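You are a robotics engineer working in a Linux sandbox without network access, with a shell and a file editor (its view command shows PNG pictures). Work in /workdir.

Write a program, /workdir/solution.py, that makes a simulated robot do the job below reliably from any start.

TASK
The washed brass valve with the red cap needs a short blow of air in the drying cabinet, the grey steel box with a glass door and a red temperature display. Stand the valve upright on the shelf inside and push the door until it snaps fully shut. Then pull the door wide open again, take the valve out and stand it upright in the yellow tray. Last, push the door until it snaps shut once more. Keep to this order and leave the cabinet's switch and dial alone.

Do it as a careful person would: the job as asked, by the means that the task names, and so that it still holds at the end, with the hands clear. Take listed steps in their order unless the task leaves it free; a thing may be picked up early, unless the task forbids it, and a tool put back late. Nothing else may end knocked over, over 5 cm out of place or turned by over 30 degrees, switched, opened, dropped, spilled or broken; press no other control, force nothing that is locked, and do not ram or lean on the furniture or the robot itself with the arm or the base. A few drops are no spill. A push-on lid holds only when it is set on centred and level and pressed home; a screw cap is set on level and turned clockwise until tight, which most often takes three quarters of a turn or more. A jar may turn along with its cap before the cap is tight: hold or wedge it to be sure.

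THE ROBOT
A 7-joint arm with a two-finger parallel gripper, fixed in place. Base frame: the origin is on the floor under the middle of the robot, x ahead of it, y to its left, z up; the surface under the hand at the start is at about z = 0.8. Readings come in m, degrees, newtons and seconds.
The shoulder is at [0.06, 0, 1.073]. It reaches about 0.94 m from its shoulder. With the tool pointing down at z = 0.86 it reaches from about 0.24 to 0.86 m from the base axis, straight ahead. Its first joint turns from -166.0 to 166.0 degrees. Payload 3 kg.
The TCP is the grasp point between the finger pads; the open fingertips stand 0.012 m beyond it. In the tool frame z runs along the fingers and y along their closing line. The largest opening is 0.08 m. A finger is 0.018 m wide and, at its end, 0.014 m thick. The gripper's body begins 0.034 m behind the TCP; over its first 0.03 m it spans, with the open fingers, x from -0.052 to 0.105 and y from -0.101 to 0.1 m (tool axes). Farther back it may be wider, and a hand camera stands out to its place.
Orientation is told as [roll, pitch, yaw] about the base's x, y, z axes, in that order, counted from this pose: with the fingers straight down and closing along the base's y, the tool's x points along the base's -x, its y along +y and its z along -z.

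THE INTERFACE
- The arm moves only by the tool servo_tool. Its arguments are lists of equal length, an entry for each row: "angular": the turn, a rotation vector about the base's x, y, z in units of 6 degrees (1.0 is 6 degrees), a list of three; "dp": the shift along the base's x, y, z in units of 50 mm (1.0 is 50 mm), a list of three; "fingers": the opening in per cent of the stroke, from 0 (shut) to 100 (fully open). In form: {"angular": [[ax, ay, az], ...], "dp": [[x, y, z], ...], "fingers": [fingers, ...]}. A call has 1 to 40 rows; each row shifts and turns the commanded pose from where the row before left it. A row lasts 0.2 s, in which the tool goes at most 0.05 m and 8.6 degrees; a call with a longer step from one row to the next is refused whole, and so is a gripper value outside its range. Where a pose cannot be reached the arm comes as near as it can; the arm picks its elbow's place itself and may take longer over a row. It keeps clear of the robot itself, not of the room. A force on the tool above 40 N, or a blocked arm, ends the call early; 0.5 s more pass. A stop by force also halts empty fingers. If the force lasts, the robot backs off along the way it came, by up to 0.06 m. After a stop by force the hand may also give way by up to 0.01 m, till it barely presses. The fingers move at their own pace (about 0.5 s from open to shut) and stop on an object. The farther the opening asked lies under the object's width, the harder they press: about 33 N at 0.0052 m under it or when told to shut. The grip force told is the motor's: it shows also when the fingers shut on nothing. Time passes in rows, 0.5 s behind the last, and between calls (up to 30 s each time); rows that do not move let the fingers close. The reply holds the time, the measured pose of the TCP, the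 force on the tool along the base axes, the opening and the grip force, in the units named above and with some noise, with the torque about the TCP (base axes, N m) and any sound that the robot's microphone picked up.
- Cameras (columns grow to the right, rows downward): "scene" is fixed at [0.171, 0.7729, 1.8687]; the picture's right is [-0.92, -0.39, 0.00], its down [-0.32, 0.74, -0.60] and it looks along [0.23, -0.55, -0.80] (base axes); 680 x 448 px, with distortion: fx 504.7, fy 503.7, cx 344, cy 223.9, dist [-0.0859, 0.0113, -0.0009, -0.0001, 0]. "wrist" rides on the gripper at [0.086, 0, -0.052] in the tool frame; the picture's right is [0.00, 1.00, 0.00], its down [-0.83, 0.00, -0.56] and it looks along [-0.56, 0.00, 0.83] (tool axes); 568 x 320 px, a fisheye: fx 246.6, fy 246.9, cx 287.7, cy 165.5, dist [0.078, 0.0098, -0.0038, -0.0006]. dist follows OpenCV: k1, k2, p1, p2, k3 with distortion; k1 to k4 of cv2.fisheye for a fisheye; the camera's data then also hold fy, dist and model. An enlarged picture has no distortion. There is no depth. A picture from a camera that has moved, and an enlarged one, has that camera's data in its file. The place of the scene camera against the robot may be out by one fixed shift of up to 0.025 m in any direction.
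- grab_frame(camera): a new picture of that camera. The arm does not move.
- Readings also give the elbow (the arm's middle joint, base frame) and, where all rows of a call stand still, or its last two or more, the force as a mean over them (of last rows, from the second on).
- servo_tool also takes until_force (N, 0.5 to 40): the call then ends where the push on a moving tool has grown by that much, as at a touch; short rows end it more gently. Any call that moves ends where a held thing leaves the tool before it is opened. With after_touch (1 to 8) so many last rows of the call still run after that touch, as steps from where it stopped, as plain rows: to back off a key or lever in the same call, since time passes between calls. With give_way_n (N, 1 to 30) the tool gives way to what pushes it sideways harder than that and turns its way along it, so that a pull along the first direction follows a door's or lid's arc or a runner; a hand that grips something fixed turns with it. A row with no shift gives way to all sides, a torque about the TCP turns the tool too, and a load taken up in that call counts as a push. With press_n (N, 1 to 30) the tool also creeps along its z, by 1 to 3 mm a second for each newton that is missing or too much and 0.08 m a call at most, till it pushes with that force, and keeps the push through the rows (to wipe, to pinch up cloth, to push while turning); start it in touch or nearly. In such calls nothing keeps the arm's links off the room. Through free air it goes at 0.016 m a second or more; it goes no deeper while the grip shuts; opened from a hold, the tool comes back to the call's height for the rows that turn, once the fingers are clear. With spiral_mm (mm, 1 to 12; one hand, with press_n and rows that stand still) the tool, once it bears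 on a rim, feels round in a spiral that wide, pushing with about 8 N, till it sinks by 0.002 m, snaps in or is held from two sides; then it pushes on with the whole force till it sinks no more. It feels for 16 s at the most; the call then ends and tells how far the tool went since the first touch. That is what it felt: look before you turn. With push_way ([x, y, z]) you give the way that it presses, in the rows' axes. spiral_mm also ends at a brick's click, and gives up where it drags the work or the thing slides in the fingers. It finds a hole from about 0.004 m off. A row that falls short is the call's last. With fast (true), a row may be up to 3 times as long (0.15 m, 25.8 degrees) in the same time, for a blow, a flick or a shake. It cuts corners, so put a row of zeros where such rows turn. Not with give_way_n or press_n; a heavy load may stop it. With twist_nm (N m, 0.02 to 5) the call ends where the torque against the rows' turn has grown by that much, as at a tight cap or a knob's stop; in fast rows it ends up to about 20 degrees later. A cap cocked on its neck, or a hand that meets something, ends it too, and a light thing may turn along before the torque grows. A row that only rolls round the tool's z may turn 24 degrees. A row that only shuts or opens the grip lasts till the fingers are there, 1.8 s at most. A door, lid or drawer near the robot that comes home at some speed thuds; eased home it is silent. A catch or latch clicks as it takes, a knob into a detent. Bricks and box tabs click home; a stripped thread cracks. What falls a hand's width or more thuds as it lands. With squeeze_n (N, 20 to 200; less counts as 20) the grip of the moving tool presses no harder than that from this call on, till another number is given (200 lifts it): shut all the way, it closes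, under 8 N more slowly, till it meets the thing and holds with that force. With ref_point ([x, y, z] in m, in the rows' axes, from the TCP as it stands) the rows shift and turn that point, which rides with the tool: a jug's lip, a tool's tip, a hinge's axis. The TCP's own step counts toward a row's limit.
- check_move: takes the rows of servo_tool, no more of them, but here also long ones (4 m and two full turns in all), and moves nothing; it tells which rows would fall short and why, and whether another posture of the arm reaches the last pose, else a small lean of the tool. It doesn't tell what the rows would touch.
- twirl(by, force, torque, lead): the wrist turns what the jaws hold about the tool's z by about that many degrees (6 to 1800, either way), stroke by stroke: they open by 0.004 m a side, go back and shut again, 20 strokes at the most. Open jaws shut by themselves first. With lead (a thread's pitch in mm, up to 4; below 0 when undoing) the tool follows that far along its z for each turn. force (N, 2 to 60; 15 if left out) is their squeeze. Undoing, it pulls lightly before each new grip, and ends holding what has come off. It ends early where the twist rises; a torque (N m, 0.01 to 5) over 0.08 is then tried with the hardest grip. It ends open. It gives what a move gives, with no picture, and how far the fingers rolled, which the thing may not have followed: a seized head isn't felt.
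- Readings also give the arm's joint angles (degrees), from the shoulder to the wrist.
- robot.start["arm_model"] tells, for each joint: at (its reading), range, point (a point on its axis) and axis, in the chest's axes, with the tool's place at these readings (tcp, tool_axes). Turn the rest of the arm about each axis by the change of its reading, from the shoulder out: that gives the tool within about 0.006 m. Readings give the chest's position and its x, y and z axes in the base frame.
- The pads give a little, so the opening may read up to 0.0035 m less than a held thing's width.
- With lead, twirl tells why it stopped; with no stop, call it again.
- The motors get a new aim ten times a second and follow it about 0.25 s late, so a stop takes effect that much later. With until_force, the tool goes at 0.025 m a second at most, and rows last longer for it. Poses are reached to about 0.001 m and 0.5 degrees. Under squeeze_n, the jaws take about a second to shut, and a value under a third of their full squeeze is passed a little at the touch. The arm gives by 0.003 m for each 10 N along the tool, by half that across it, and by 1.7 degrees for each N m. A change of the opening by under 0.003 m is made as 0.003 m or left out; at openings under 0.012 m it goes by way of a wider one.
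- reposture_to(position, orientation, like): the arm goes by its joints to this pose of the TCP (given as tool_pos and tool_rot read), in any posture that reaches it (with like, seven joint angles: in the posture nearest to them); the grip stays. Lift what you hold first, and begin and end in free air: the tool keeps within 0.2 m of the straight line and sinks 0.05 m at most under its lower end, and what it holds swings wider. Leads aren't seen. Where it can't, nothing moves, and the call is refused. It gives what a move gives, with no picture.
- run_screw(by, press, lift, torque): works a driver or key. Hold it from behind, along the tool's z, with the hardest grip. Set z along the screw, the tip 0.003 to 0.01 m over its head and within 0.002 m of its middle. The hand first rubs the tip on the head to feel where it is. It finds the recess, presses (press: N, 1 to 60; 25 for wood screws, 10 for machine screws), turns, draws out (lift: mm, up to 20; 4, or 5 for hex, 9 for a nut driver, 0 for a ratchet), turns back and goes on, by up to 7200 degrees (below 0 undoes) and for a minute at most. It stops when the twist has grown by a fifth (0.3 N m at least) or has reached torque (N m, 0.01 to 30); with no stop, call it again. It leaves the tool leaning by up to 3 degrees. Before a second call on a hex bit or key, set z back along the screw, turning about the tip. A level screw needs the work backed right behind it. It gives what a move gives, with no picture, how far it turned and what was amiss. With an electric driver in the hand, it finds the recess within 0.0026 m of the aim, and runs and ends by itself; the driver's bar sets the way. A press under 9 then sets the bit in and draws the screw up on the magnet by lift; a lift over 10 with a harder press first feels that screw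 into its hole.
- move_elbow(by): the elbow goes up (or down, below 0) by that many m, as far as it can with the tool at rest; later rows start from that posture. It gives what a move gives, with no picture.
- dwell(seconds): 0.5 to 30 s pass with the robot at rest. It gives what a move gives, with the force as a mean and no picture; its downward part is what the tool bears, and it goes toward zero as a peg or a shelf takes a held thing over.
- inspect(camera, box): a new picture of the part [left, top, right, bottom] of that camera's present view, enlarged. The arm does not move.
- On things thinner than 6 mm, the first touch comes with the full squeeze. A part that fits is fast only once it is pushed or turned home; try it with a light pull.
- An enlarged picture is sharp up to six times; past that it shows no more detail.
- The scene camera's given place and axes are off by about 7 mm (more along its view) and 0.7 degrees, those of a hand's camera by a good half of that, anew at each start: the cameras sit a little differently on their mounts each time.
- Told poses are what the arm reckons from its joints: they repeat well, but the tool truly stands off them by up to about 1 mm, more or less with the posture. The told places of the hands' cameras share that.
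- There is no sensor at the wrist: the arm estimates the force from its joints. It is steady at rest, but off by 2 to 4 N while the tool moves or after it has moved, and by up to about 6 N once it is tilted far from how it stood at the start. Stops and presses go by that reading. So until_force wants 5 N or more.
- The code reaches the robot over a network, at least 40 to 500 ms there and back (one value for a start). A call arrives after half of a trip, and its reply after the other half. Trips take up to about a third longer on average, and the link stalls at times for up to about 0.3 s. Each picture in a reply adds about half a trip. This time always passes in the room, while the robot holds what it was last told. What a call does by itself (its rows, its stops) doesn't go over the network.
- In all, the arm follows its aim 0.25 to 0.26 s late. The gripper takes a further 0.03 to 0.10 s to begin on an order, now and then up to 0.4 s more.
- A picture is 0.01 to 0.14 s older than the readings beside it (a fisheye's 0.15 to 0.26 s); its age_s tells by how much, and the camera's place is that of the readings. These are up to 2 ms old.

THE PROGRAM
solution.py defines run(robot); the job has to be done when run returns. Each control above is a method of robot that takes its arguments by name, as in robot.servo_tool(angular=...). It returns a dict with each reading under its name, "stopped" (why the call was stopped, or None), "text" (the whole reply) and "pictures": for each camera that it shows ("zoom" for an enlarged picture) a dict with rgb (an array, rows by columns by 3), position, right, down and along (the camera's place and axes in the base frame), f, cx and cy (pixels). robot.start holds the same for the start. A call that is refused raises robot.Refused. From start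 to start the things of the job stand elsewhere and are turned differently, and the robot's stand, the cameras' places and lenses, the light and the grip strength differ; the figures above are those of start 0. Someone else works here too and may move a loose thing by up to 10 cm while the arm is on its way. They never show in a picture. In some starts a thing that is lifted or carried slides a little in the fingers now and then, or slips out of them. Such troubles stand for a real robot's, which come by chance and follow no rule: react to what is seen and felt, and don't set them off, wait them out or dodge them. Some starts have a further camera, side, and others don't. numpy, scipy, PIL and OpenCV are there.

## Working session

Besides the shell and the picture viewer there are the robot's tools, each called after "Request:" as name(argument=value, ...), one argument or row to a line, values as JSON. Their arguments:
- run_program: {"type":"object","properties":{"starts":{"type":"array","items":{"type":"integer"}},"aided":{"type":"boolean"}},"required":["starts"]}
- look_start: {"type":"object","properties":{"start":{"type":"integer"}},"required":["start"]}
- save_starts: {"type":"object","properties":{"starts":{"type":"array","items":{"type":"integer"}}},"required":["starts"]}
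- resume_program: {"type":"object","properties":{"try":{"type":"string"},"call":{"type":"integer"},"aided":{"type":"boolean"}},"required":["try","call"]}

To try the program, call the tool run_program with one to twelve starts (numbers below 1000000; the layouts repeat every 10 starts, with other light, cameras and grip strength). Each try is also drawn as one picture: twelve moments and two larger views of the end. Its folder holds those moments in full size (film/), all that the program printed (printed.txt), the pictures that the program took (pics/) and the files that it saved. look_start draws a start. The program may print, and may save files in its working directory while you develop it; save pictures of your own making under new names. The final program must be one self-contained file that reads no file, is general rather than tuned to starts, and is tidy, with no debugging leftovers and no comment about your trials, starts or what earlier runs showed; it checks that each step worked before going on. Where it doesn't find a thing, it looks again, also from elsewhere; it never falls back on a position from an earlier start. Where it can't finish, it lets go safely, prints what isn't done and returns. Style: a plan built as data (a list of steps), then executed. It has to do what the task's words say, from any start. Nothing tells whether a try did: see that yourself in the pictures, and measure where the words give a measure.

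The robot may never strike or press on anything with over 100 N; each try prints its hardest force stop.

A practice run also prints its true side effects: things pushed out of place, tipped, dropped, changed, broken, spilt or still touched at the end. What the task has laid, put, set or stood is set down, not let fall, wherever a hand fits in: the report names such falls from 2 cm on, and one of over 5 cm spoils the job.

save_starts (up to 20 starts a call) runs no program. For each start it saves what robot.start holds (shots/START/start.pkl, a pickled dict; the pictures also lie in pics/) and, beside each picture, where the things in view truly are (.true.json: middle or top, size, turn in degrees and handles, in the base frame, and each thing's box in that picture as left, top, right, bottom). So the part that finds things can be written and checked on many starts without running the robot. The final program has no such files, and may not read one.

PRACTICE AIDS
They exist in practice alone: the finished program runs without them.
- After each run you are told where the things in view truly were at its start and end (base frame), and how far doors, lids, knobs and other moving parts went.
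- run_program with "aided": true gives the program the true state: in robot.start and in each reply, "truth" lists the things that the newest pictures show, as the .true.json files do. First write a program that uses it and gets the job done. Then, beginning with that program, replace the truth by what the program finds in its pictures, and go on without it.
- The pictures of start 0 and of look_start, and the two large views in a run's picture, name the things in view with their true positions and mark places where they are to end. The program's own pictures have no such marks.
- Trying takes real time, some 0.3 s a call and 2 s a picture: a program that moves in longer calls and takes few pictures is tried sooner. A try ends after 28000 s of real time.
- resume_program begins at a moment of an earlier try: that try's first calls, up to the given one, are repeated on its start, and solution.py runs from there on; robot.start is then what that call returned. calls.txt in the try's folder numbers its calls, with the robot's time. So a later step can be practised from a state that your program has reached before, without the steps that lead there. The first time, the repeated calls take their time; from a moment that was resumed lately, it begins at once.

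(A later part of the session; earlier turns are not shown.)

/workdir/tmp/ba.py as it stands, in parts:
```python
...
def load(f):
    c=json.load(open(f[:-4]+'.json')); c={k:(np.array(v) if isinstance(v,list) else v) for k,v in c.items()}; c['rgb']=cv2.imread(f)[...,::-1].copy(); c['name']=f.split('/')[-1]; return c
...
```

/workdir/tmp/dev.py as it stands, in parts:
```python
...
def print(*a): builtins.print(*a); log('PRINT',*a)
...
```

```bash
cd /workdir && cat src/e_see.py src/f_valve.py src/g_tray.py
```

```text
# ---------------------------------------------------------------- pictures

class Picture:
    """A picture of the hand's camera, taken with the fingers this far open.

    The mount is how far the camera sits off its told pose: a shift and a turn in its own axes.
    """

    def __init__(self, data, opening, mount):
        self.focal = np.array([data["f"], data.get("fy", data["f"])])
        self.centre = np.array([data["cx"], data["cy"]])
        self.fisheye = np.array(data["dist"]) if data.get("model") == "fisheye" else None
        self.told_position = np.array(data["position"])
        told = np.array([data["right"], data["down"], data["along"]]).T
        self.told_axes = Rotation.from_matrix(told).as_matrix()
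        self.opening = opening
        self.remount(mount)
        rgb = cv2.GaussianBlur(data["rgb"].astype(np.float32) / 255, (0, 0), 0.7)
        self.size = np.array(rgb.shape[1::-1])
        self.grey = rgb.mean(2)
        self.redness = rgb[..., 0] - rgb[..., 1:].max(2)
        self.hue, self.saturation, self.value = cv2.split(cv2.cvtColor(rgb, cv2.COLOR_RGB2HSV))
        yellow = self.hue[self.colour(50, 15, 0.7) > 0]
        self.tray_hue = np.median(yellow) if len(yellow) > 1500 else 55.0

    def remount(self, mount):
        self.mount = mount
        self.position = self.told_position + self.told_axes @ mount[:3]
        self.axes = self.told_axes @ Rotation.from_rotvec(mount[3:]).as_matrix()

    def colour(self, hue, spread, saturation):
        """Which pixels have about this hue and at least this saturation."""
        near = np.abs(wrap(self.hue - hue)) < spread
        return (near & (self.saturation > saturation) & (self.value > 0.06)).astype(np.float32)

    def stretch(self, angle):
        return 1 + sum(k * angle ** (2 * n + 2) for n, k in enumerate(self.fisheye))

    def pixels(self, points):
        local = (points - self.position) @ self.axes
        if self.fisheye is None:
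            scale = 1 / np.maximum(local[..., 2], 1e-6)
        else:
            aside = np.hypot(local[..., 0], local[..., 1]) + 1e-9
            angle = np.minimum(np.arctan2(aside, local[..., 2]), 1.5)
            scale = angle * self.stretch(angle) / aside
        return local[..., :2] * scale[..., None] * self.focal + self.centre

    def rays(self, pixels):
        flat = (np.asarray(pixels, float) - self.centre) / self.focal
        if self.fisheye is not None:
            angle = radius = np.linalg.norm(flat, axis=-1, keepdims=True) + 1e-9
            for _ in range(8):
                angle = radius / self.stretch(angle)
            flat = flat * np.tan(angle) / radius
        return unit(np.concatenate([flat, np.ones_like(flat[..., :1])], -1)) @ self.axes.T

    def at_height(self, pixels, z):
        rays = self.rays(pixels)
        return self.position + rays * (z - self.position[2]) / np.minimum(rays[..., 2:], -0.05)

    def shows(self, points):
        """Which points lie inside the picture and are not hidden by the hand."""
        pixels = self.pixels(points)
        rays = unit(points - self.position) @ self.axes
        shown = (pixels > 1).all(-1) & (pixels < self.size - 2).all(-1) & (rays[..., 2] > 0.45)
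        x, y, z = np.moveaxis(rays @ CAMERA_AXES.T, -1, 0)
        for face in (0.011, -0.011):
            far = (face - CAMERA_PLACE[0]) / np.minimum(x, -1e-3)
            out, ahead = np.abs(far * y) - self.opening / 2, CAMERA_PLACE[2] + far * z
            finger = (ahead < 0.018) & (out > -0.005) & (out < 0.028 - 0.45 * ahead)
            shown &= ~finger & (ahead > -0.026)
        return shown

    def sample(self, layer, points):
        """A layer's values where the points appear; NaN for those that do not show."""
        pixels = self.pixels(points)
        values = map_coordinates(layer, [pixels[..., 1], pixels[..., 0]], order=1)
        return np.where(self.shows(points), values, np.nan)

    def blobs(self, mask, least=6):
        """The pixels of each connected part of a mask, largest first."""
        count, labels, stats, _ = cv2.connectedComponentsWithStats(mask.astype(np.uint8))
        large = [k for k in np.argsort(-stats[:, 4]) if k and stats[k, 4] >= least]
        return [np.argwhere(labels == k)[:, ::-1] for k in large[:25]]


def mean_of_seen(values, axis=-1):
    seen = np.isfinite(values)
    return np.where(seen, values, 0).sum(axis) / np.maximum(seen.sum(axis), 1)


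def peak_near(scores, k):
    """Where between its neighbours the peak at this index lies, in steps."""
    if not 0 < k < len(scores) - 1:
        return 0.0
    a, b, c = scores[k - 1:k + 2]
    return 0.5 * (a - c) / min(a - 2 * b + c, -1e-9)


# ---------------------------------------------------------------- seeing the cabinet

# Patches on the cabinet's front, each painted over those before it: x, y0, y1, z0, z1, shade.
FRONT_PATCHES = np.array([
    (FRONT_X, -0.492, 0.0, 0.004, 0.36, 0.8),           # steel body
    (FRONT_X, -0.335, -0.025, 0.026, 0.335, 0.4),       # opening
    (0.0155, -0.483, -0.370, 0.010, 0.351, 0.2),        # control panel
    (0.0145, -0.470, -0.383, 0.291, 0.328, 0.1),        # display
    (0.015, -0.440, -0.413, 0.2315, 0.2405, 1.0),       # labels
    (0.015, -0.469, -0.442, 0.2185, 0.2275, 1.0),
    (0.015, -0.469, -0.442, 0.1925, 0.2015, 1.0),
    (0.015, -0.454, -0.398, 0.168, 0.180, 1.0),
    (0.015, -0.440, -0.413, 0.1215, 0.1305, 1.0),
    (0.015, -0.4735, -0.4465, 0.0955, 0.105, 1.0),
    (0.015, -0.454, -0.398, 0.058, 0.070, 1.0),
])
SWITCH = np.array([0.002, -0.426, 0.1])
DIGITS = np.array([(0.015, y, z) for y in np.linspace(-0.458, -0.402, 10)
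                   for z in np.linspace(0.3, 0.318, 4)])
PANEL_MIDDLE = np.array([0.0155, -0.426, 0.18])


def front_shade(points):
    shade = np.zeros(len(points))
    _, y, z = points.T
    for _, y0, y1, z0, z1, value in FRONT_PATCHES:
        shade[(y > y0) & (y < y1) & (z > z0) & (z < z1)] = value
    return shade


def spot_cabinet(picture):
    """Roughly where the cabinet stands, by its green switch under the red display, or None."""
    front = np.array([(FRONT_X, y, z) for y in np.arange(-0.488, 0, 0.006)
                      for z in np.arange(0.015, 0.36, 0.02)])
    shade = front_shade(front)
    brightness = np.log(picture.grey + 0.02)
    red = cv2.dilate(picture.colour(0, 20, 0.4), np.ones((3, 3)))
    best, found = 0.45, None
    for blob in picture.blobs(picture.colour(140, 20, 0.55)):
        switch = picture.at_height(blob.mean(0), BENCH_Z + SWITCH[2])
        sight = switch - picture.position
        across = np.sqrt(len(blob)) / picture.focal[0] * np.linalg.norm(sight)
        if not 0.015 < across < 0.05 or np.linalg.norm(switch[:2]) > 1.2:
            continue
        for turn, nearer in product(np.arange(-80.0, 81, 2), (-0.015, 0.0, 0.015)):
            yaw = heading_of(sight) + turn
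            cabinet = Cabinet(switch - nearer * unit(sight) - about_z(yaw) @ SWITCH, yaw)
            if mean_of_seen(picture.sample(red, cabinet.to_base(DIGITS))) < 0.5:
                continue
            values = picture.sample(brightness, cabinet.to_base(front))
            seen = np.isfinite(values)
            if seen.mean() > 0.6:
                score = np.corrcoef(values[seen], shade[seen])[0, 1]
                if score > best:
                    best, found = score, cabinet
    return found


def front_edges():
    """Short pieces of the patches' edges: middle, half of the length, way to the light side."""
    pieces = []
    for x, y0, y1, z0, z1, _ in FRONT_PATCHES[1:]:
        corners = np.array([(x, y0, z0), (x, y1, z0), (x, y1, z1), (x, y0, z1), (x, y0, z0)])
        for a, b in zip(corners, corners[1:]):
            count = int(np.ceil(np.linalg.norm(b - a) / 0.03))
            normal = np.cross([1, 0, 0], unit(b - a))
            for middle in np.linspace(a, b, 2 * count + 1)[1::2]:
                dark, light = front_shade(middle + np.outer([-1e-3, 1e-3], normal))
                pieces.append((middle, 0.35 * (b - a) / count, np.sign(light - dark) * normal))
    return np.array(pieces).transpose(1, 0, 2)


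def find_edges(picture, cabinet, reach):
    """The edge pieces that show within this reach, and the ray to each in the camera's axes."""
    middles, halves, normals = front_edges()
    offsets = np.linspace(-reach - 0.002, reach + 0.002, 41)
    points = (middles[:, None, None] + offsets[:, None, None] * normals[:, None, None]
              + np.linspace(-1, 1, 7)[:, None] * halves[:, None, None])
    profiles = picture.sample(picture.grey, cabinet.to_base(points)).mean(2)
    pieces, places = [], []
    for piece, profile in enumerate(profiles):
        if np.isfinite(profile).all():
            slope = np.gradient(gaussian_filter1d(profile, 1.5))
            k = np.argmax(slope)
            rise = profile[k:k + 6].max() / (profile[max(k - 5, 0):k + 1].min() + 0.01)
            if 1 < k < len(offsets) - 2 and rise > 1.15:
                offset = offsets[k] + peak_near(slope, k) * (offsets[1] - offsets[0])
                pieces.append(piece)
                places.append(middles[piece] + offset * normals[piece])
    rays = unit(cabinet.to_base(np.reshape(places, (-1, 3))) - picture.position) @ picture.axes
    return middles[pieces], unit(halves[pieces]), rays


def fit_cabinet(pictures, cabinet):
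    """The cabinet's exact place and the camera's mount, from the edges in several views."""
    def misses(state, edges):
        guess = Cabinet(state[:3], np.degrees(state[3]))
        parts = []
        for picture, (middles, ways, rays) in zip(pictures, edges):
            picture.remount(state[4:])
            planes = np.cross(guess.to_base(middles) - picture.position, ways @ about_z(guess.yaw).T)
            parts.append((unit(planes) * (rays @ picture.axes.T)).sum(1))
        return np.concatenate(parts)

    def residuals(state, edges, scatter):
        scaled = misses(state, edges) / scatter
        tempered = np.sign(scaled) * np.sqrt(np.log1p(scaled ** 2))
        return np.r_[tempered, state[4:] / np.repeat([0.002, 0.004], 3), (state[2] - BENCH_Z) / 0.001]

    state = np.r_[cabinet.origin, np.radians(cabinet.yaw), np.zeros(6)]
    for reach in (0.02, 0.012, 0.008, 0.005, 0.003, 0.003):
        edges = [find_edges(picture, cabinet, reach) for picture in pictures]
        state = least_squares(residuals, state, x_scale=0.01, args=(edges, 0.5 * reach)).x
        cabinet = Cabinet(state[:3], np.degrees(state[3]))
    matched = (np.abs(misses(state, edges)) < 0.002).sum()
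    return (cabinet, state[4:]) if matched > 25 * len(pictures) else (None, None)


# The outline of the door and of its window: pairs of (along, outward, up) points.
DOOR_LINES = np.array([
    [(0.08, out, z), (0.32, out, z)] for out in (0.0, -0.016) for z in (0.007, 0.04, 0.325, 0.355)
] + [[(along, out, 0.06), (along, out, 0.31)] for out in (0.0, -0.016) for along in (0.325, 0.359)])


def measure_door(picture, cabinet):
    """The angle at which the door's outline fits the picture best, or None."""
    angles = np.arange(-2.0, 113, 0.5)
    lines = np.linspace(DOOR_LINES[:, 0], DOOR_LINES[:, 1], 33, axis=1)
    points = np.array([cabinet.on_door(lines, angle) for angle in angles])
    brightness = np.log(cv2.GaussianBlur(picture.grey, (0, 0), 0.8) + 0.02)
    down, right = (picture.sample(slope, points) for slope in np.gradient(brightness))
    ways = unit(np.gradient(picture.pixels(points), axis=2))
    across = (down * ways[..., 0] - right * ways[..., 1]).reshape(len(angles), -1, 11)
    along = (down * ways[..., 1] + right * ways[..., 0]).reshape(len(angles), -1, 11)
    crisp = np.maximum(np.abs(mean_of_seen(across)) - 2 * mean_of_seen(np.abs(along)), 0)
    scores = gaussian_filter1d(np.tanh(crisp / 0.08).sum(1), 1.5) / crisp.shape[1]
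    best = np.argmax(scores)
    rival = scores[np.abs(angles - angles[best]) > 8].max()
    DEBUG.append(('door', angles[best], scores[best].round(2), rival.round(2)))  # DEV
    return max(angles[best], 0.0) if scores[best] > max(0.18, 1.4 * rival) else None


# ---------------------------------------------------------------- seeing the valve

def ring(count):
    angles = np.linspace(0, 2 * np.pi, count, endpoint=False)
    return np.c_[np.cos(angles), np.sin(angles)]


# The corners of the red cap, from its middle: a disc with a bar on it.
CAP_CORNERS = np.array(
    [(x, y, z) for x, y in CAP_RADIUS * ring(20) for z in (0.091, 0.095)]
    + list(product((-0.0155, 0.0155), (-0.0045, 0.0045), (0.115,)))) - CAP_HEIGHT * UP

# How freely a fit may shift the valve along x, y, z and lean it about x, y of its own frame.
ONLY_SHIFT = (1.0, 1.0, 1.0, 1e-4, 1e-4)
ON_THE_LEVEL = (1.0, 1.0, 0.001, 1e-4, 1e-4)
IN_THE_HAND = (0.02, 0.02, 0.05, 0.01, 0.06)


class RedPatch:
    """A red patch in a picture, held as the cone of rays that encloses it."""

    def __init__(self, picture, pixels):
        self.picture = picture
        rays = picture.rays(pixels)
        self.way = unit(rays.mean(0))
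        normals = ring(24) @ frame_along(self.way, picture.axes[:, 0])[:, :2].T
        spans = rays @ normals.T / (rays @ self.way)[:, None]
        bounds = spans.max(0) + 0.3 / picture.focal[0]
        self.across = 2 * bounds.mean()
        outermost = pixels[spans.argmax(0)]
        whole = (outermost > 0).all(1) & (outermost < picture.size - 1).all(1)
        self.normals, self.bounds = normals[whole], bounds[whole]

    def may_be_cap(self, place):
        """Whether a cap at this place would show about here and about this large."""
        sight = place - self.picture.position
        aside = np.linalg.norm(np.cross(sight, self.way))
        return aside < 0.012 and 0.024 < self.across * (sight @ self.way) < 0.046

    def misses(self, corners):
        """How far the corners' outline lies outside the patch, in units of what is usual."""
        sight = corners - self.picture.position
        depth = sight @ self.way
        spans = (sight @ self.normals.T / depth[:, None]).max(0)
        return (spans - self.bounds) / (0.0004 / depth.mean() + 0.5 / self.picture.focal[0])


def red_patches(picture):
    patches = []
    for blob in picture.blobs(picture.colour(0, 20, 0.33) * (picture.redness > 0.03), 30):
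        redness = picture.redness[blob[:, 1], blob[:, 0]]
        if np.percentile(picture.saturation[blob[:, 1], blob[:, 0]], 80) > 0.55:
            patches.append(RedPatch(picture, blob[redness > 0.4 * np.percentile(redness, 65)]))
    return [patch for patch in patches if len(patch.bounds) >= 12]


def fit_cap(patches, valve, play, across=UP[::-1]):
    """The valve near the given one whose cap fits the patches best, and the misfit.

    The play is how freely it may shift along x, y, z and lean about x, y of its own frame.
    """
    frame = frame_along(valve.axis, across)

    def corners(state):
        lean = frame @ Rotation.from_rotvec([*state[3:5], 0]).as_matrix()
        turned = CAP_CORNERS @ (lean @ about_z(np.degrees(state[5]))).T
        return valve.at(CAP_HEIGHT) + frame @ state[:3] + turned, lean[:, 2]

    def residuals(state):
        points, _ = corners(state)
        return np.concatenate([patch.misses(points) for patch in patches] + [state[:5] / play])

    fit = min((least_squares(residuals, [0, 0, 0, 0, 0, spin], x_scale=[0.02] * 3 + [1] * 3,
                             loss="soft_l1", max_nfev=25) for spin in (0.0, 1.0, 2.1)),
              key=lambda fit: fit.cost)
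    axis = corners(fit.x)[1]
    foot = valve.at(CAP_HEIGHT) + frame @ fit.x[:3] - CAP_HEIGHT * axis
    return Valve(foot, axis), np.sqrt(np.mean(fit.fun[:-5] ** 2))


def brass_layer(picture):
    """How much each pixel looks like brass, which is a little more orange than the tray."""
    likeness = np.interp(picture.hue - picture.tray_hue, [-30, -22, -5, -1, 8, 14], [0, 1, 1, 0.3, 0.3, 0])
    likeness *= np.interp(picture.saturation, [0.35, 0.55], [0, 1])
    return np.where(picture.colour(0, 22, 0.5) > 0, np.nan, likeness)


def brass_scores(pictures, cap, axes):
    """For each way that the valve may point from this cap: how well a brass body shows there."""
    scores = []
    for picture in pictures:
        middles = cap - np.linspace(0.02, 0.095, 12)[:, None] * axes[:, None]
        sides = unit(np.cross(axes, cap - picture.position))
        offsets = np.array([-0.022, -0.011, 0.0, 0.011, 0.022])
        points = middles[:, :, None] + offsets[:, None] * sides[:, None, None]
        values = picture.sample(brass_layer(picture), points)
        inside, beside = mean_of_seen(values[..., 1:4]), mean_of_seen(values[..., ::4])
        scores.append(np.where(np.isfinite(values[..., 2]), inside - beside, 0.1).mean(1))
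    return np.mean(scores, 0)


def standing_valve(picture, foot, within):
    """The valve where it stands upright, on a level with this place and near it, or None."""
    best, found = 1.4, None
    for patch in red_patches(picture):
        if patch.way[2] < -0.05:
            cap = picture.position + patch.way * (foot[2] + CAP_HEIGHT - picture.position[2]) / patch.way[2]
            if np.linalg.norm((cap - foot)[:2]) < within + 0.01 and patch.may_be_cap(cap):
                valve, misfit = fit_cap([patch], Valve(cap - CAP_HEIGHT * UP),
                                        ON_THE_LEVEL)
                if misfit < best and np.linalg.norm(valve.foot - foot) < within:
                    best, found = misfit, Valve(np.r_[valve.foot[:2], foot[2]])
    return found


def crossing(a, b):
    """The point nearest to the middle rays of two patches."""
    planes = [np.eye(3) - np.outer(patch.way, patch.way) for patch in (a, b)]
    return np.linalg.solve(sum(planes), planes[0] @ a.picture.position + planes[1] @ b.picture.position)


def any_valve(pictures, cabinet):
    """The valve, however it stands or lies, from pictures out of several places; or None."""
    patches = [patch for picture in pictures for patch in red_patches(picture)]
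    caps = []
    for a, b in combinations(patches, 2):
        if a.picture is not b.picture and a.way @ b.way < 0.985:
            cap = crossing(a, b)
            x, y, z = cabinet.from_base(cap)
            on_bench = BENCH_EDGE_X - 0.05 < x < 0.3 and -1.3 < y < 0.4 and 0 < z < 0.22
            new = all(np.linalg.norm(cap - other) > 0.02 for other in caps)
            if on_bench and new and a.may_be_cap(cap) and b.may_be_cap(cap):
                caps.append(cap)
    ways = unit(np.random.default_rng(2).normal(size=(2000, 3)))
    nudges = ways[:300] * np.linspace(0, 0.2, 300)[:, None]
    best, found = 0.22, None
    for cap in caps:
        own = [patch for patch in patches if patch.may_be_cap(cap)]
        views = [patch.picture for patch in own]
        axes = ways[cap[2] - CAP_HEIGHT * ways[:, 2] > cabinet.origin[2] - 0.012]
        axis = axes[np.argmax(brass_scores(views, cap, axes))]
        for _ in range(2):
            valve, misfit = fit_cap(own, Valve(cap - CAP_HEIGHT * axis, axis), ONLY_SHIFT)
            cap, axes = valve.at(CAP_HEIGHT), unit(axis + nudges)
            scores = brass_scores(views, cap, axes)
            axis = unit(axes[scores > scores.max() - 0.03].mean(0))
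        DEBUG.append(('cap', cabinet.from_base(cap).round(3), axis, len(own), round(scores.max(), 2), round(misfit, 2)))  # DEV
        if scores.max() > best and misfit < 2.5:
            best, found = scores.max(), Valve(cap - CAP_HEIGHT * axis, axis)
    return found


def settled(valve, room, slack):
    """The valve set right if it is within this many degrees of standing or lying on a surface."""
    cap = valve.at(CAP_HEIGHT)
    for place in (valve.foot, valve.at(0.05)):
        _, z = surface_at(room, place)
        if valve.lean < slack and abs(cap[2] - z - CAP_HEIGHT) < 0.012:
            return Valve(np.r_[cap[:2], z])
        if abs(valve.lean - 90) < slack and abs(cap[2] - z - CAP_RADIUS) < 0.008:
            axis = unit(valve.axis * [1, 1, 0])
            return Valve(np.r_[cap[:2], z + CAP_RADIUS] - CAP_HEIGHT * axis, axis)
    return valve


def cap_offset(picture, point):
    """How far the held valve's cap is from where this waypoint has it, in tool axes; or None."""
    axes, axis = tool_axes(point), held_axis(point)
    valve = Valve(point[:3] + 0.003 * axes[:, 2] - point[HELD] * axis, axis)
    cap = valve.at(CAP_HEIGHT)
    for patch in red_patches(picture)[:3]:
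        sight = cap - picture.position
        if patch.way @ unit(sight) > 0.95 and 0.02 < patch.across * np.linalg.norm(sight) < 0.05:
            found, misfit = fit_cap([patch], valve, IN_THE_HAND, axes[:, 2])
            DEBUG.append(('held', (found.at(CAP_HEIGHT) - cap) @ axes, found.axis @ axes - axis @ axes, misfit))  # DEV
            if misfit < 2:
                return (found.at(CAP_HEIGHT) - cap) @ axes
    return None


# ---------------------------------------------------------------- seeing the tray

def tray_layer(picture, dimmest=0.0):
    yellow = picture.colour(picture.tray_hue, 6, 0.68)
    return yellow * (picture.value > dimmest * np.median(picture.value[yellow > 0])) if yellow.any() else yellow


def grid(low, high, step):
    ticks = [np.arange(a, b + step / 2, step) for a, b in zip(low, high)]
    return np.stack(np.meshgrid(*ticks, indexing="ij"), -1)


def fit_tray(pictures, around, reach, turn):
    """Where the yellow tray stands, within this reach and turn of a frame; or None."""
    span = reach + 0.26
    cells = grid((-span, -span, 0), (span, span, 0), CELL)[:, :, 0]
    places = around.to_base(cells)
    # The tray's footprint is what shows yellow both at the height of its foot and of its rim.
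    seen = [np.min([picture.sample(tray_layer(picture), places + z * UP) for z in (0, TRAY_RIM_Z)], 0)
            for picture in pictures]
    votes = mean_of_seen(np.array(seen) - 0.35, axis=0).astype(np.float32)
    middle = (len(cells) - 1) / 2
    apart = np.linalg.norm(cells, axis=-1)
    size = tuple(int(2 * half / CELL + 1.5) for half in TRAY_HALF[::-1])
    best, found = 0.06, None
    for angle in np.arange(-turn, turn + 0.1, 1.0):
        turned = cv2.warpAffine(votes, cv2.getRotationMatrix2D((middle, middle), -angle, 1), votes.shape)
        scores = np.where(apart < reach, cv2.blur(turned, size) - 0.02 * apart, 0)
        k = np.unravel_index(np.argmax(scores), scores.shape)
        if scores[k] > best:
            best = scores[k]
            found = Tray(around.to_base(about_z(angle) @ cells[k]), around.yaw + angle)
    DEBUG.append(('tray', best))  # DEV
    return found


def map_tray(pictures, tray):
    """The tray with its distances filled in: what no picture sees yellow through is a part."""
    cells = grid(*TRAY_GRID, CELL)
    places = tray.to_base(cells)
    clear = np.any([picture.sample(tray_layer(picture, 0.65), places) > 0.6 for picture in pictures], 0)
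    inset = (TRAY_HALF - np.abs(cells[..., :2])).min(-1)
    z = cells[..., 2]
    footprint = binary_opening((~clear & (z < 0.021) & (inset > 0.012)).any(2), np.ones((2, 2)))
    parts = np.logical_and.accumulate(footprint[..., None] & (~clear | (z < 0.021)), 2)
    # Over a flat part the views leave a cone; its top is where that begins to narrow.
    labels, count = label(footprint)
    for k in range(1, count + 1):
        areas = parts[labels == k].sum(0)
        if not areas[z[0, 0] > TRAY_PARTS_Z].any():
            parts[labels == k] &= areas > 0.75 * areas[0]
    rim = (inset > -0.003) & (inset < 0.009) & (z < TRAY_RIM_Z + 0.001)
    filled = rim | parts & (z < TRAY_PARTS_Z + 0.001)
    return Tray(tray.origin, tray.yaw, distance_transform_edt(~filled) * CELL)


def tray_spots(tray):
    """Places on the tray's floor with room for the valve, each with a cost for being tight."""
    half = TRAY_HALF - 0.04
    places = tray.to_base(grid((*-half, TRAY_FLOOR_Z), (*half, TRAY_FLOOR_Z), 0.01).reshape(-1, 3))
    gaps = tray.gaps(places)
    spots = []
    for k in np.argsort(-gaps):
        if gaps[k] > 0.026 and all(np.linalg.norm(places[k] - other) > 0.02 for other, _ in spots):
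            spots.append((places[k], 1.5 * np.exp(-(gaps[k] - 0.026) / 0.008)))
    return spots[:30]


def tray_has_moved(picture, tray):
    """Whether much yellow shows next to the place where the tray was."""
    rows, columns = np.nonzero(tray_layer(picture)[::4, ::4])
    pixels = 4 * np.c_[columns, rows]
    beyond = np.min([(np.abs(tray.from_base(picture.at_height(pixels, z))[:, :2]) - TRAY_HALF).max(1)
                     for z in tray.origin[2] + np.linspace(0, TRAY_RIM_Z, 4)], 0)
    near = np.linalg.norm(picture.at_height(pixels, tray.origin[2]) - picture.position, axis=1) < 0.45
    strays = (near & (beyond > 0.015) & (beyond < 0.15)).sum()
    DEBUG.append(('strays', strays, near.sum()))  # DEV
    return strays > 40 + 0.08 * near.sum()
```

```bash
cd /workdir && cat tmp/brief.sh tmp/show.sh tmp/data.py tmp/scene.py tmp/fall.py tmp/rec1.py tmp/caberr.py; python tmp/caberr.py 008 009
```

```text
grep -E "PRINT|left the tool|^   grip|valve centre|^> carry|Traceback|Error|passed its limit|routes 0" /workdir/runs/$1/log.txt | sed -e 's/, /,/g' -e "s/ F \[.*\] w / w /" -e "s/\['stopped in row \([0-9]*\): the held.*/ LEFT row \1/" | awk '/valve centre/{v=$0; next} /^   grip/{print v; print; next} !/^> carry/{print}' | sed -e 's/valve centre.*lean/valve lean/' | cut -c1-190
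# usage: show.sh run from to  (compact log)
awk -v a=$2 -v b=$3 '{ if (match($0,/^  #[0-9]+/)) n=substr($0,4,RLENGTH-3)+0; if (n>=a && n<=b) print }' /workdir/runs/$1/log.txt | grep -v "route \['view'\]\|^> begin\|picture look_from\|picture find_tray\|dbg ('tray'" | sed -e "s/\['view', 'ready', 'grip', 'lift'.*'back'\]/carry/" -e 's/array//g' -e "s/ F \[/ F[/" -e 's/, /,/g' | cut -c1-${4:-230}
import json,glob,cv2,numpy as np,os
PIV={0:((.455,.582),45),1:((.794,-.031),-45),2:((.384,.653),45),3:((.865,-.101),-45),4:((.829,.005),-45),5:((.583,.44),0),6:((.455,.582),45),7:((.384,.653),45),8:((.384,.653),45),9:((.583,.44),0)}
def loadpic(f):
    c=json.load(open(f[:-4]+'.json')); c={k:(np.array(v) if isinstance(v,list) else v) for k,v in c.items()}; c['rgb']=cv2.imread(f)[...,::-1].copy(); c['file']=f; return c
def loadrun(d):
    P=[p for p in json.load(open(d+'/truth.json')) if p['tag']!='start']
    fs=[f for f in sorted(glob.glob(d+'/pics/*.png')) if not os.path.basename(f).startswith('000')]
    fs=fs[len(fs)-len(P):]
    for p,f in zip(P,fs): p['pic']=loadpic(f)
    return P
def thing(p,name,key='centre'):
    for t in p['truth']:
        if t['name']==name and key in t: return t
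RUNS=sorted(glob.glob('runs/007_*'))+['runs/006_start100']
def layout(d): return int(d[-1])
import sys,pickle,time; sys.path.insert(0,'tmp')
from data import *
DEBUG=[]
for f in('a_head','b_plan','c_routes','e_see','f_valve','g_tray'): exec(open(f'src/{f}.py').read())
np.set_printoptions(precision=3,suppress=True,linewidth=170)
arm=Arm(pickle.load(open('shots/3/start.pkl','rb')))
def scenes():
    if not os.path.exists('tmp/scenes.pkl'):
        F=pickle.load(open('tmp/fits.pkl','rb')); S={}
        for d in RUNS[:10]:
            P=loadrun(d); c=Cabinet(*F[d][:2],100); G=[Picture(p['pic'],p['width'],F[d][2]) for p in P]; tags=[p['tag'] for p in P]
            V=[G[k] for k in ((3,5,tags.index('tray'),tags.index('tray2')) if 'tray' in tags else (1,3,5))]
            T=map_tray(V,fit_tray(V,Placed(c.to_base([-0.12,-0.45,0]),c.yaw+90),0.6,90))
            v=[thing(p,'relief valve') for p in P if thing(p,'relief valve')][0]
            S[layout(d)]=(c.origin,c.yaw,T.origin,T.yaw,T.distances,np.array(v['centre'])-0.045*UP)
        pickle.dump(S,open('tmp/scenes.pkl','wb'))
    return {k:Room(Cabinet(s[0],s[1],100.),Tray(*s[2:5]),Valve(s[5])) for k,s in sorted(pickle.load(open('tmp/scenes.pkl','rb')).items())}
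def rep(n,rs,t,f):
    print('  ',n,len(rs),'%.1fs'%(time.time()-t),*(('score %.2f gap %.3f jr %.0f'%(rs[0].score,rs[0].gap,rs[0].joint_room),f(rs[0]),rs[0].posture.round()) if rs else ['NONE']),flush=True)
def desc(c): return lambda r:'grip h%.0f p%.0f held %.3f | down h%.0f at %s | travel %.3f hop %.3f'%(wrap(r['grip'][0][3]-c.yaw),r['grip'][0][4],r['grip'][0][HELD],wrap(r['down'][0][3]-c.yaw),c.from_base(r['down'][0][:3]),r['along'][-1][2]-.871,r['near'][-1][2]-.871)
def trace(room,r,only=0.03):
    c=room.cabinet; q=np.radians([r.posture]); P=[(n,p) for n,l in r.legs.items() for p in l]
    for (_,a),(n,b) in zip(P[:1]+P,P):
        worst=[9,9,999]
        for p in np.linspace(a,b,12):
            p[CONTACT]=b[CONTACT]; q,_=arm.follow(q,p[None,:3],tool_axes(p[None]),2); S=arm.spheres(q)
            g=np.minimum(room.gaps(S,p[None,DOOR]),room.floor_gaps(S))[0]-ARM_SPHERES[:,4]
            worst=np.minimum(worst,[room.hand_clearance(p[None],tool_axes(p[None]))[0],room.arm_clearance(S,p[None])[0],arm.joint_room(q)[0]])
        print('      %-8s'%n,c.from_base(b[:3]),'h%.0f p%.0f'%(b[3]-c.yaw,b[4]),'hand %.3f arm %.3f jr %.0f'%tuple(worst),'sph',g.argmin(),g.min().round(3),np.degrees(q[0]).round())
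def sample_fall(room,kind,rng):
    c=room.cabinet
    for _ in range(5000):
        if kind=='bench':
            mid=c.to_base([rng.uniform(-0.2,0.0),rng.uniform(-0.62,-0.05),0.017]); a=level(rng.uniform(-180,180))
            v=Valve(mid-0.058*a,a)
        elif kind=='shelf':
            a=level(c.yaw+rng.normal(0,60)); foot=c.to_base([rng.uniform(0.045,0.11),-0.18+rng.normal(0,.015),SHELF_Z+0.017]); v=Valve(foot,a)
            if c.from_base(v.at(0.045))[0]<0.045: continue
        elif kind=='lean':
            lean=rng.uniform(15,45); h=c.yaw+rng.normal(0,20); a=np.cos(np.radians(lean))*UP+np.sin(np.radians(lean))*level(h)
            # touches the shelf edge
            t=(SHELF_Z+0.018*np.sin(np.radians(lean))-0.012)/a[2]
            p=c.to_base([0.037-0.018*np.cos(np.radians(lean)),-0.18+rng.normal(0,.03),0]); p[2]=c.origin[2]+0.012+t*a[2]
            v=Valve(p-t*a,a)
            if t>0.112: continue
            return v
        elif kind=='tray':
            sp=tray_spots(room.tray); p=sp[rng.integers(len(sp))][0]+np.r_[rng.normal(0,.02,2),0]; a=level(rng.uniform(-180,180))
            for tilt in (0,8,16,24):
                b=unit(a+np.tan(np.radians(tilt))*UP); v=Valve(p+0.017*UP,b)
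                if room.tray.gaps(v.at(np.linspace(0.01,0.11,8)[:,None])).min()>0.012: return v
            continue
        pts=v.at(np.linspace(0.012,0.104,8)[:,None])[None]
        loc=c.from_base(pts)
        g=min(box_distance(loc,CABINET_BOXES).min(),box_distance(loc,FLOOR_BOXES[1:] if kind=='bench' else FLOOR_BOXES[:1]).min(),room.gaps(pts,np.array([100.])).min())
        if g>0.015 and (kind!='bench' or surface_at(room,v.at(0.058))[0]=='bench'): return v
def say(room,v): 
    c=room.cabinet; return 'mid %s way %4.0f lean %2.0f'%(c.from_base(v.at(0.058)),wrap(heading_of(v.axis)-c.yaw),v.lean)
exec(open('tmp/scene.py').read()); exec(open('tmp/fall.py').read())
part=int(sys.argv[1]); kind=sys.argv[2]; N=int(sys.argv[3])
for k,room in list(scenes().items())[part::2]:
    c=room.cabinet; rng=np.random.default_rng(k)
    bench=[(p,0) for p in lane(room,0.09)[:8][::-3]]
    for n in range(N):
        room.valve=v=sample_fall(room,kind,rng); t=time.time()
        rs=standing_routes(arm,room,bench); how='stand'
        if not rs: rs=laying_routes(arm,room); how='lay'
        print(k,kind,n,say(room,v),'->',(how+' %.1f gap %.3f'%(rs[0].score,rs[0].gap)) if rs else 'NONE','%.0fs'%(time.time()-t),flush=True)
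import sys,pickle; sys.path.insert(0,'tmp')
from data import *
exec(open('src/a_head.py').read()); np.set_printoptions(precision=1,suppress=True,linewidth=170)
for d in sorted(sum([glob.glob('runs/%s_*'%a) for a in sys.argv[1:]],[])):
    f=glob.glob(d+'/state_*_survey.pkl')
    if not f: continue
    S=pickle.load(open(f[0],'rb')); c=Cabinet(*S['cabinet']); o,yaw=PIV[layout(d)]; T=Cabinet(np.array([*o,.8]),yaw)
    print(d[5:],'hinge',T.from_base(c.origin)*1000,'yaw %.2f'%wrap(c.yaw-yaw),'handle',(T.from_base(c.on_door([.338,.039,.19],0))-T.from_base(T.on_door([.338,.039,.19],0)))*1000,'door',c.door,'mount',S['mount']*1000)
008_start104 hinge [ 3.2  1.5 -1.6] yaw -0.25 handle [ 1.8  1.6 -1.6] door 98.0 mount [3.  0.9 5.2 0.4 0.4 3.1]
009_start101 hinge [ 6.4  3.2 -2.5] yaw -0.57 handle [ 3.   3.6 -2.5] door 97.5 mount [-0.  -1.3  1.1  2.8 -1.6 -4. ]
009_start103 hinge [ 1.8  0.  -1. ] yaw -0.21 handle [ 0.5  0.2 -1. ] door 98.0 mount [ 0.7  2.   2.6 -4.2  3.1 -3. ]
009_start105 hinge [ 2.8  0.8 -1.5] yaw -0.41 handle [ 0.4  1.1 -1.5] door 98.5 mount [-0.7  1.8  0.9  4.7  3.  -4. ]
009_start109 hinge [ 3.   0.  -1.9] yaw -0.23 handle [ 1.7  0.2 -1.9] door 98.5 mount [ 3.   7.7  3.5 -0.8 -6.4  6.5]
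009_start110 hinge [ 2.5  0.2 -1.1] yaw -0.17 handle [ 1.5  0.3 -1.1] door 98.0 mount [-0.9  3.9  7.1 -4.7 -0.6  5.6]
```

```bash
cd /workdir && for r in 101 103 105 109 110; do echo == $r; sh tmp/brief.sh 009_start$r; done; ls runs/009_start110; cat runs/009_start110/printed.txt
```

```text
== 101
   valve lean 0 local [-0.1786 -0.2298  0.058 ] way 46
   grip [-0.181  -0.2281  0.0718] h-36 p15 slant 15 held 0.071 down [ 0.09  -0.18   0.157] h-12 p15
PRINT pull the door wide open: the hand did not get through (it fell short)
PRINT pull the door wide open: the door was not made out
PRINT pull the door wide open: the door was not made out
PRINT pull the door wide open: the door was not made out
PRINT pull the door wide open: the door was not made out
PRINT pull the door wide open: the door was not made out
PRINT Not done: pull the door wide open; stand the valve in the tray; push the door shut again
== 103
   valve lean 0 local [-0.2362 -0.2506  0.058 ] way 45
   grip [-0.2382 -0.2485  0.0718] h-48 p15 slant 15 held 0.071 down [ 0.09  -0.18   0.157] h-12 p15
  #42 t 67.4 [0.6431,-0.1475,0.8933] [1.0,74.8,118.3] w 0.0 24.6 [-5,26,4,126,-109,65,-28] V [0.687,-0.218,0.823] tilt 82 cap [0.722,-0.263,0.83]  LEFT row 7
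PRINT stand the valve on the shelf: the valve is not in the fingers
   valve lean 87 local [-0.0287 -0.2113  0.0278] way -7
   grip [-0.0423 -0.2095  0.03  ] h173 p105 slant 192 held 0.045 down [-0.125 -0.18   0.02 ] h135 p102
PRINT stand the valve on the shelf: the valve is not in the fingers
   valve lean 90 local [-0.0466 -0.1348  0.017 ] way -22
   grip [-0.0587 -0.13    0.02  ] h158 p90 slant 180 held 0.045 down [-0.125 -0.24   0.02 ] h135 p90
PRINT stand the valve on the shelf: the valve is not in the fingers
  #83 t 142.4 [0.6084,-0.1829,0.8435] [-0.1,0.1,-90.0] w 0.0 24.6 [-11,25,-8,121,6,34,68] V [0.61,-0.182,0.817] tilt 91 cap [0.609,-0.239,0.816]  LEFT row 1
   valve lean 90 local [-0.1153 -0.2501  0.017 ] way -45
   grip [-0.1055 -0.2598  0.0199] h-45 p105 slant 15 held 0.071 down [-0.125 -0.28   0.071] h-48 p15
  #105 t 185.9 [0.5786,-0.2103,0.8918] [-0.5,74.8,86.5] w 0.0 25.1 [25,32,-30,123,-73,64,-33] V [0.584,-0.277,0.821] tilt 84 cap [0.588,-0.334,0.827]  LEFT row 16
PRINT stand the valve on the shelf: the valve is not in the fingers
   valve lean 90 local [-0.0634 -0.3354  0.017 ] way -40
   grip [-0.0734 -0.3271  0.02  ] h140 p90 slant 180 held 0.045 down [-0.125 -0.18   0.02 ] h135 p90
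PRINT stand the valve on the shelf: the tray no longer stands where it was
   valve lean 90 local [-0.0644 -0.3361  0.017 ] way -40
   grip [-0.0751 -0.3273  0.0199] h140 p105 slant 195 held 0.045 down [-0.125 -0.18   0.02 ] h135 p105
PRINT stand the valve on the shelf: the tray no longer stands where it was
PRINT Not done: stand the valve on the shelf; push the door shut; pull the door wide open; stand the valve in the tray; push the door shut again
== 105
   valve lean 0 local [-0.1191 -0.3292  0.058 ] way 0
   grip [-0.1205 -0.3267  0.0718] h-60 p15 slant 15 held 0.071 down [ 0.09  -0.18   0.157] h-12 p15
  #41 t 63.1 [0.4597,0.2027,0.8909] [-0.2,74.6,146.6] w 0.0 30.3 [41,14,8,147,-93,75,-20] V [0.522,0.125,0.82] tilt 87 cap [0.564,0.085,0.823]  LEFT row 5
PRINT stand the valve on the shelf: the valve is not in the fingers
   valve lean 90 local [-0.0516 -0.3257  0.017 ] way -40
   grip [-0.0616 -0.3173  0.02  ] h140 p90 slant 180 held 0.045 down [-0.125 -0.18   0.02 ] h-135 p90
PRINT stand the valve on the shelf: the valve is not in the fingers
   valve lean 90 local [-0.1004 -0.2564  0.017 ] way -57
   grip [-0.0929 -0.268   0.0199] h-57 p105 slant 15 held 0.071 down [-0.125 -0.22   0.071] h-36 p15
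PRINT stand the valve on the shelf: the valve is not in the fingers
   valve lean 90 local [-0.1016 -0.2552  0.017 ] way -57
   grip [-0.0942 -0.2668  0.0199] h-57 p105 slant 15 held 0.071 down [-0.125 -0.16   0.071] h-12 p15
   valve lean 0 local [-0.1218 -0.1618  0.058 ] way 0
   grip [-0.1246 -0.1612  0.0718] h-12 p15 slant 15 held 0.071 down [ 0.09  -0.18   0.157] h-12 p15
   valve lean 0 local [ 0.0926 -0.1816  0.144 ] way 0
   grip [ 0.09   -0.181   0.1583] h-12 p25 slant 25 held 0.071 down [ 0.0022 -0.8989  0.075 ] h-72 p25
PRINT All steps are done.
== 109
   valve lean 0 local [-0.2142 -0.1347  0.058 ] way 0
   grip [-0.217  -0.1341  0.0718] h-12 p15 slant 15 held 0.071 down [ 0.09  -0.18   0.157] h-12 p15
   valve lean 0 local [ 0.0925 -0.1813  0.144 ] way 0
   grip [ 0.0898 -0.1807  0.1583] h-12 p25 slant 25 held 0.071 down [-0.0856 -0.8488  0.075 ] h-72 p25
  #124 t 220.7 [0.4243,0.0753,0.8904] [0.6,64.9,112.6] w 0.0 27.4 [70,9,-33,151,-64,68,-24] V [0.464,0.045,0.821] tilt 87 cap [0.486,-0.008,0.825]  LEFT row 12
PRINT stand the valve in the tray: the valve is not in the fingers
   valve lean 90 local [-0.1219 -0.4126  0.017 ] way -65
   grip [-0.1277 -0.4003  0.0199] h-65 p78 slant -12 held 0.045 down [-0.125 -0.24   0.02 ] h-90 p78
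PRINT stand the valve in the tray: the tray no longer stands where it was
   valve lean 90 local [-0.126  -0.4128  0.017 ] way -65
   grip [-0.1318 -0.4005  0.0199] h-65 p78 slant -12 held 0.045 down [-0.125 -0.24   0.02 ] h-45 p78
PRINT stand the valve in the tray: the tray no longer stands where it was
   valve lean 90 local [-0.1262 -0.4138  0.017 ] way -64
   grip [-0.1324 -0.4009  0.0197] h-64 p64 slant -26 held 0.045 down [-0.125 -0.24   0.02 ] h-45 p64
PRINT stand the valve in the tray: the valve is not in the fingers
   routes 0 1.3s
PRINT stand the valve in the tray: the hand can't get at the valve
   routes 0 1.2s
PRINT stand the valve in the tray: the hand can't get at the valve
PRINT Not done: stand the valve in the tray; push the door shut again
== 110
   valve lean 0 local [-0.2097 -0.2019  0.058 ] way -45
   grip [-0.2112 -0.2044  0.0718] h60 p15 slant 15 held 0.071 down [ 0.09  -0.18   0.157] h12 p15
  #40 t 58.0 [0.4947,0.3681,0.9754] [-0.8,74.8,-123.9] w 0.0 23.0 [6,6,30,141,151,42,14] V [0.559,0.361,0.824] tilt 83 cap [0.616,0.368,0.831]  LEFT row 4
PRINT stand the valve on the shelf: the valve is not in the fingers
   valve lean 90 local [-0.0679 -0.2483  0.017 ] way -40
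   grip [-0.0778 -0.2399  0.02  ] h140 p90 slant 180 held 0.045 down [-0.125 -0.18   0.02 ] h135 p90
   valve lean 90 local [-0.1156 -0.193   0.017 ] way -43
   grip [-0.1054 -0.2024  0.0199] h-43 p105 slant 15 held 0.071 down [-0.125 -0.28   0.071] h-48 p15
  #89 t 140.7 [0.5324,0.3666,0.8396] [2.2,-14.4,-178.3] w 0.0799 0.1 [16,35,22,105,-8,55,-141] V [0.451,0.303,0.817] tilt 91 cap [0.506,0.323,0.816] ['stops so far: 1,the hardest at 43 N','s
PRINT stand the valve on the shelf: the hand did not get through (stopped in row 4: the force on the tool passed its limit at 43 N (the readings are from after the stop); the commanded pose 
   valve lean 90 local [-0.1156 -0.193   0.017 ] way -43
   grip [-0.1054 -0.2024  0.0199] h-43 p105 slant 15 held 0.071 down [-0.125 -0.28   0.071] h-48 p15
  #94 t 155.3 [0.5313,0.368,0.8402] [2.1,-14.7,-178.2] w 0.0799 0.7 [15,36,23,105,-8,56,-141] V [0.451,0.303,0.817] tilt 91 cap [0.506,0.322,0.816] ['stops so far: 2,the hardest at 43 N','st
PRINT stand the valve on the shelf: the hand did not get through (stopped in row 4: the force on the tool passed its limit at 43 N (the readings are from after the stop); the commanded pose 
   valve lean 90 local [-0.1156 -0.193   0.017 ] way -43
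   grip [-0.1054 -0.2024  0.0199] h-43 p105 slant 15 held 0.071 down [-0.125 -0.28   0.071] h-48 p15
  #99 t 170.3 [0.5308,0.3665,0.8404] [2.5,-14.9,-179.0] w 0.0799 0.1 [16,36,22,105,-8,56,-140] V [0.451,0.303,0.817] tilt 91 cap [0.506,0.322,0.816] ['stops so far: 3,the hardest at 43 N','s
PRINT stand the valve on the shelf: the hand did not get through (stopped in row 4: the force on the tool passed its limit at 43 N (the readings are from after the stop); the commanded pose 
   valve lean 90 local [-0.1156 -0.193   0.017 ] way -43
   grip [-0.1054 -0.2024  0.0199] h-43 p105 slant 15 held 0.071 down [-0.125 -0.28   0.071] h-48 p15
  #104 t 185.0 [0.5318,0.3667,0.8404] [1.9,-14.5,-178.6] w 0.0799 0.0 [16,35,22,105,-7,55,-141] V [0.451,0.303,0.817] tilt 91 cap [0.506,0.322,0.816] ['stops so far: 4,the hardest at 43 N','
PRINT stand the valve on the shelf: the hand did not get through (stopped in row 4: the force on the tool passed its limit at 42 N (the readings are from after the stop); the commanded pose 
   valve lean 90 local [-0.1156 -0.193   0.017 ] way -43
   grip [-0.1054 -0.2024  0.0199] h-43 p105 slant 15 held 0.071 down [-0.125 -0.28   0.071] h-48 p15
  #109 t 199.6 [0.5306,0.367,0.8396] [3.2,-14.8,-178.2] w 0.0799 0.1 [16,36,22,104,-9,56,-140] V [0.451,0.303,0.817] tilt 91 cap [0.505,0.321,0.816] ['stops so far: 5,the hardest at 43 N','s
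PRINT stand the valve on the shelf: the hand did not get through (stopped in row 4: the force on the tool passed its limit at 43 N (the readings are from after the stop); the commanded pose 
PRINT Not done: stand the valve on the shelf; push the door shut; pull the door wide open; stand the valve in the tray; push the door shut again
calls.txt
film
film.png
log.txt
pics
printed.txt
solution.py
state_019_find_door.pkl
state_025_find_tray.pkl
state_025_survey.pkl
state_055_find_valve.pkl
state_082_find_valve.pkl
truth.json
stand the valve on the shelf: the valve is not in the fingers
stand the valve on the shelf: the hand did not get through (stopped in row 4: the force on the tool passed its limit at 43 N (the readings are from after the stop); the commanded pose is now the measured one)
stand the valve on the shelf: the hand did not get through (stopped in row 4: the force on the tool passed its limit at 43 N (the readings are from after the stop); the commanded pose is now the measured one)
stand the valve on the shelf: the hand did not get through (stopped in row 4: the force on the tool passed its limit at 43 N (the readings are from after the stop); the commanded pose is now the measured one)
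stand the valve on the shelf: the hand did not get through (stopped in row 4: the force on the tool passed its limit at 42 N (the readings are from after the stop); the commanded pose is now the measured one)
stand the valve on the shelf: the hand did not get through (stopped in row 4: the force on the tool passed its limit at 43 N (the readings are from after the stop); the commanded pose is now the measured one)
Not done: stand the valve on the shelf; push the door shut; pull the door wide open; stand the valve in the tray; push the door shut again
```

```bash
cd /workdir && cat tmp/v1.py; python - <<'E'
import sys; sys.path.insert(0,'tmp')
from data import *
for d in ['runs/007_start101','runs/009_start101']:
    P=json.load(open(d+'/truth.json')); print([p['tag'] for p in P][:16])
E
sh tmp/show.sh 009_start101 85 100 200
```

```text
import sys,time,pickle; sys.path.insert(0,'tmp')
from data import *
for f in('a_head','e_see'): exec(open(f'src/{f}.py').read())
np.set_printoptions(precision=1,suppress=True,linewidth=170)
M={}; plot=np.full((1100,1200,3),255,np.uint8)
for n,d in enumerate(RUNS):
    o,yaw=PIV[layout(d)]; T=Cabinet(np.array([*o,.8]),yaw); P=loadrun(d)
    err=lambda c:None if c is None else np.r_[T.from_base(c.origin)*1000,wrap(c.yaw-yaw),T.from_base(c.to_base(SWITCH))[:2]*1000-SWITCH[:2]*1000]
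    G={p['tag']:Picture(p['pic'],p['width'],np.zeros(6)) for p in P[:7]}
    t=time.time(); cs=[spot_cabinet(G[k]) for k in('survey','top','right','left')]; print(d[-3:],*[err(c) for c in cs],'%.1f'%(time.time()-t))
    c=[c for c in cs if c is not None][0]; t=time.time()
    c,m=fit_cabinet([G[k] for k in G if k!='survey'],c); print('     fit',err(c),None if m is None else m*1000,'%.1f'%(time.time()-t)); M[d]=(c,m)
    out=[]
    for p in P:
        if p['tag'] in('left','door0','ajar','door100','top','right') and c:
            a,s=measure_door(Picture(p['pic'],p['width'],m),c); tr=thing(p,'dryer door'); k=s.argmax()
            out.append('%s %s: %.1f %.2f/%.2f'%(p['tag'],tr and tr['now'],a[k],s[k],s[np.abs(a-a[k])>8].max()))
    print('     ',' | '.join(out))
pickle.dump({d:(c.origin,c.yaw,m) for d,(c,m) in M.items()},open('tmp/fits.pkl','wb'))
['start', 'survey', 'top', 'top_zoom', 'right', 'right_zoom', 'left', 'left_zoom', 'view', 'ready', 'held', 'clear']
['find_cabinet/look_around', 'look_from/look', 'find_cabinet/close_up', 'look_from/look', 'find_cabinet/close_up', 'look_from/look', 'find_cabinet/close_up', 'find_tray/look', 'find_tray/look', 'stand_valve/reach_valve', 'stand_valve/reach_valve', 'stand_valve/carry', 'stand_valve/carry', 'stand_valve/carry', 'stand_valve/carry', 'stand_valve/carry']
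  #85 t 149.0 [0.3183,-0.2266,1.1549] [-12.4,49.8,9.5] F[0.2,-2.5,-1.7] w 0.0378 0.1 [-73,-30,46,133,-23,96,-49] V [0.736,-0.224,0.931] tilt 0 cap [0.736,-0.224,0.989] 
  #86 t 150.8 [0.2291,-0.2442,1.307] [0.1,-7.2,-16.9] F[-1.3,0.5,1.0] w 0.0378 0.0 [-86,-49,14,125,17,99,-56] V [0.736,-0.224,0.931] tilt 0 cap None 
  #87 t 152.2 [0.2291,-0.2445,1.3061] [0.0,-7.0,-16.9] F[-0.7,0.5,1.1] w 0.08 0.1 [-86,-49,14,125,17,99,-56] V [0.736,-0.224,0.931] tilt 0 cap None 
      dbg ('door',12.0,0.27,0.23)
  #89 t 155.0 [0.1933,-0.2783,1.2422] [38.3,20.2,-91.6] F[-3.5,1.1,1.2] w 0.08 0.0 [-104,-41,8,135,43,107,5] V [0.736,-0.224,0.931] tilt 0 cap None 
  #90 t 157.2 [0.1136,-0.3241,1.2538] [-0.5,80.2,177.9] F[-5.2,0.9,2.1] w 0.08 0.0 [-131,-35,8,144,72,118,62] V [0.736,-0.224,0.931] tilt 0 cap None 
      dbg ('door',12.5,0.39,0.33)
PRINT pull the door wide open: the door was not made out
> let_go
  #92 t 160.3 [0.0643,-0.3225,1.2626] [-0.1,80.2,178.3] F[-3.7,-0.1,1.6] w 0.08 0.1 [-133,-30,4,138,67,122,60] V [0.736,-0.224,0.931] tilt 0 cap None 
  #93 t 164.1 [0.0642,-0.3226,1.3423] [0.0,80.1,178.4] F[-4.7,-0.5,1.5] w 0.08 0.2 [-132,-30,2,130,72,126,71] V [0.736,-0.224,0.931] tilt 0 cap None 
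> find_door
  #94 t 166.8 [0.1752,-0.2868,1.2945] [40.1,18.2,-94.2] F[-3.4,0.0,1.7] w 0.08 0.1 [-114,-41,10,127,46,113,5] V [0.736,-0.224,0.931] tilt 0 cap None 
  #95 t 169.2 [0.2299,-0.2443,1.306] [-0.3,-6.8,-16.9] F[-1.7,0.4,-0.6] w 0.08 0.0 [-97,-51,20,124,22,102,-62] V [0.736,-0.224,0.931] tilt 0 cap None 
      dbg ('door',12.0,0.26,0.23)
  #97 t 172.1 [0.1902,-0.2829,1.2481] [39.6,17.9,-91.7] F[-4.5,0.4,1.3] w 0.08 0.0 [-113,-43,13,134,46,110,0] V [0.736,-0.224,0.931] tilt 0 cap None 
  #98 t 174.4 [0.1139,-0.3243,1.254] [-0.6,80.3,177.8] F[-4.2,0.9,1.1] w 0.08 0.0 [-131,-35,8,144,72,118,62] V [0.736,-0.224,0.931] tilt 0 cap None 
      dbg ('door',12.5,0.39,0.33)
PRINT pull the door wide open: the door was not made out
> let_go
  #100 t 177.2 [0.0642,-0.3225,1.262] [0.0,80.3,178.4] F[-4.8,0.3,1.5] w 0.08 0.1 [-132,-29,2,139,66,121,60] V [0.736,-0.224,0.931] tilt 0 cap None 
```

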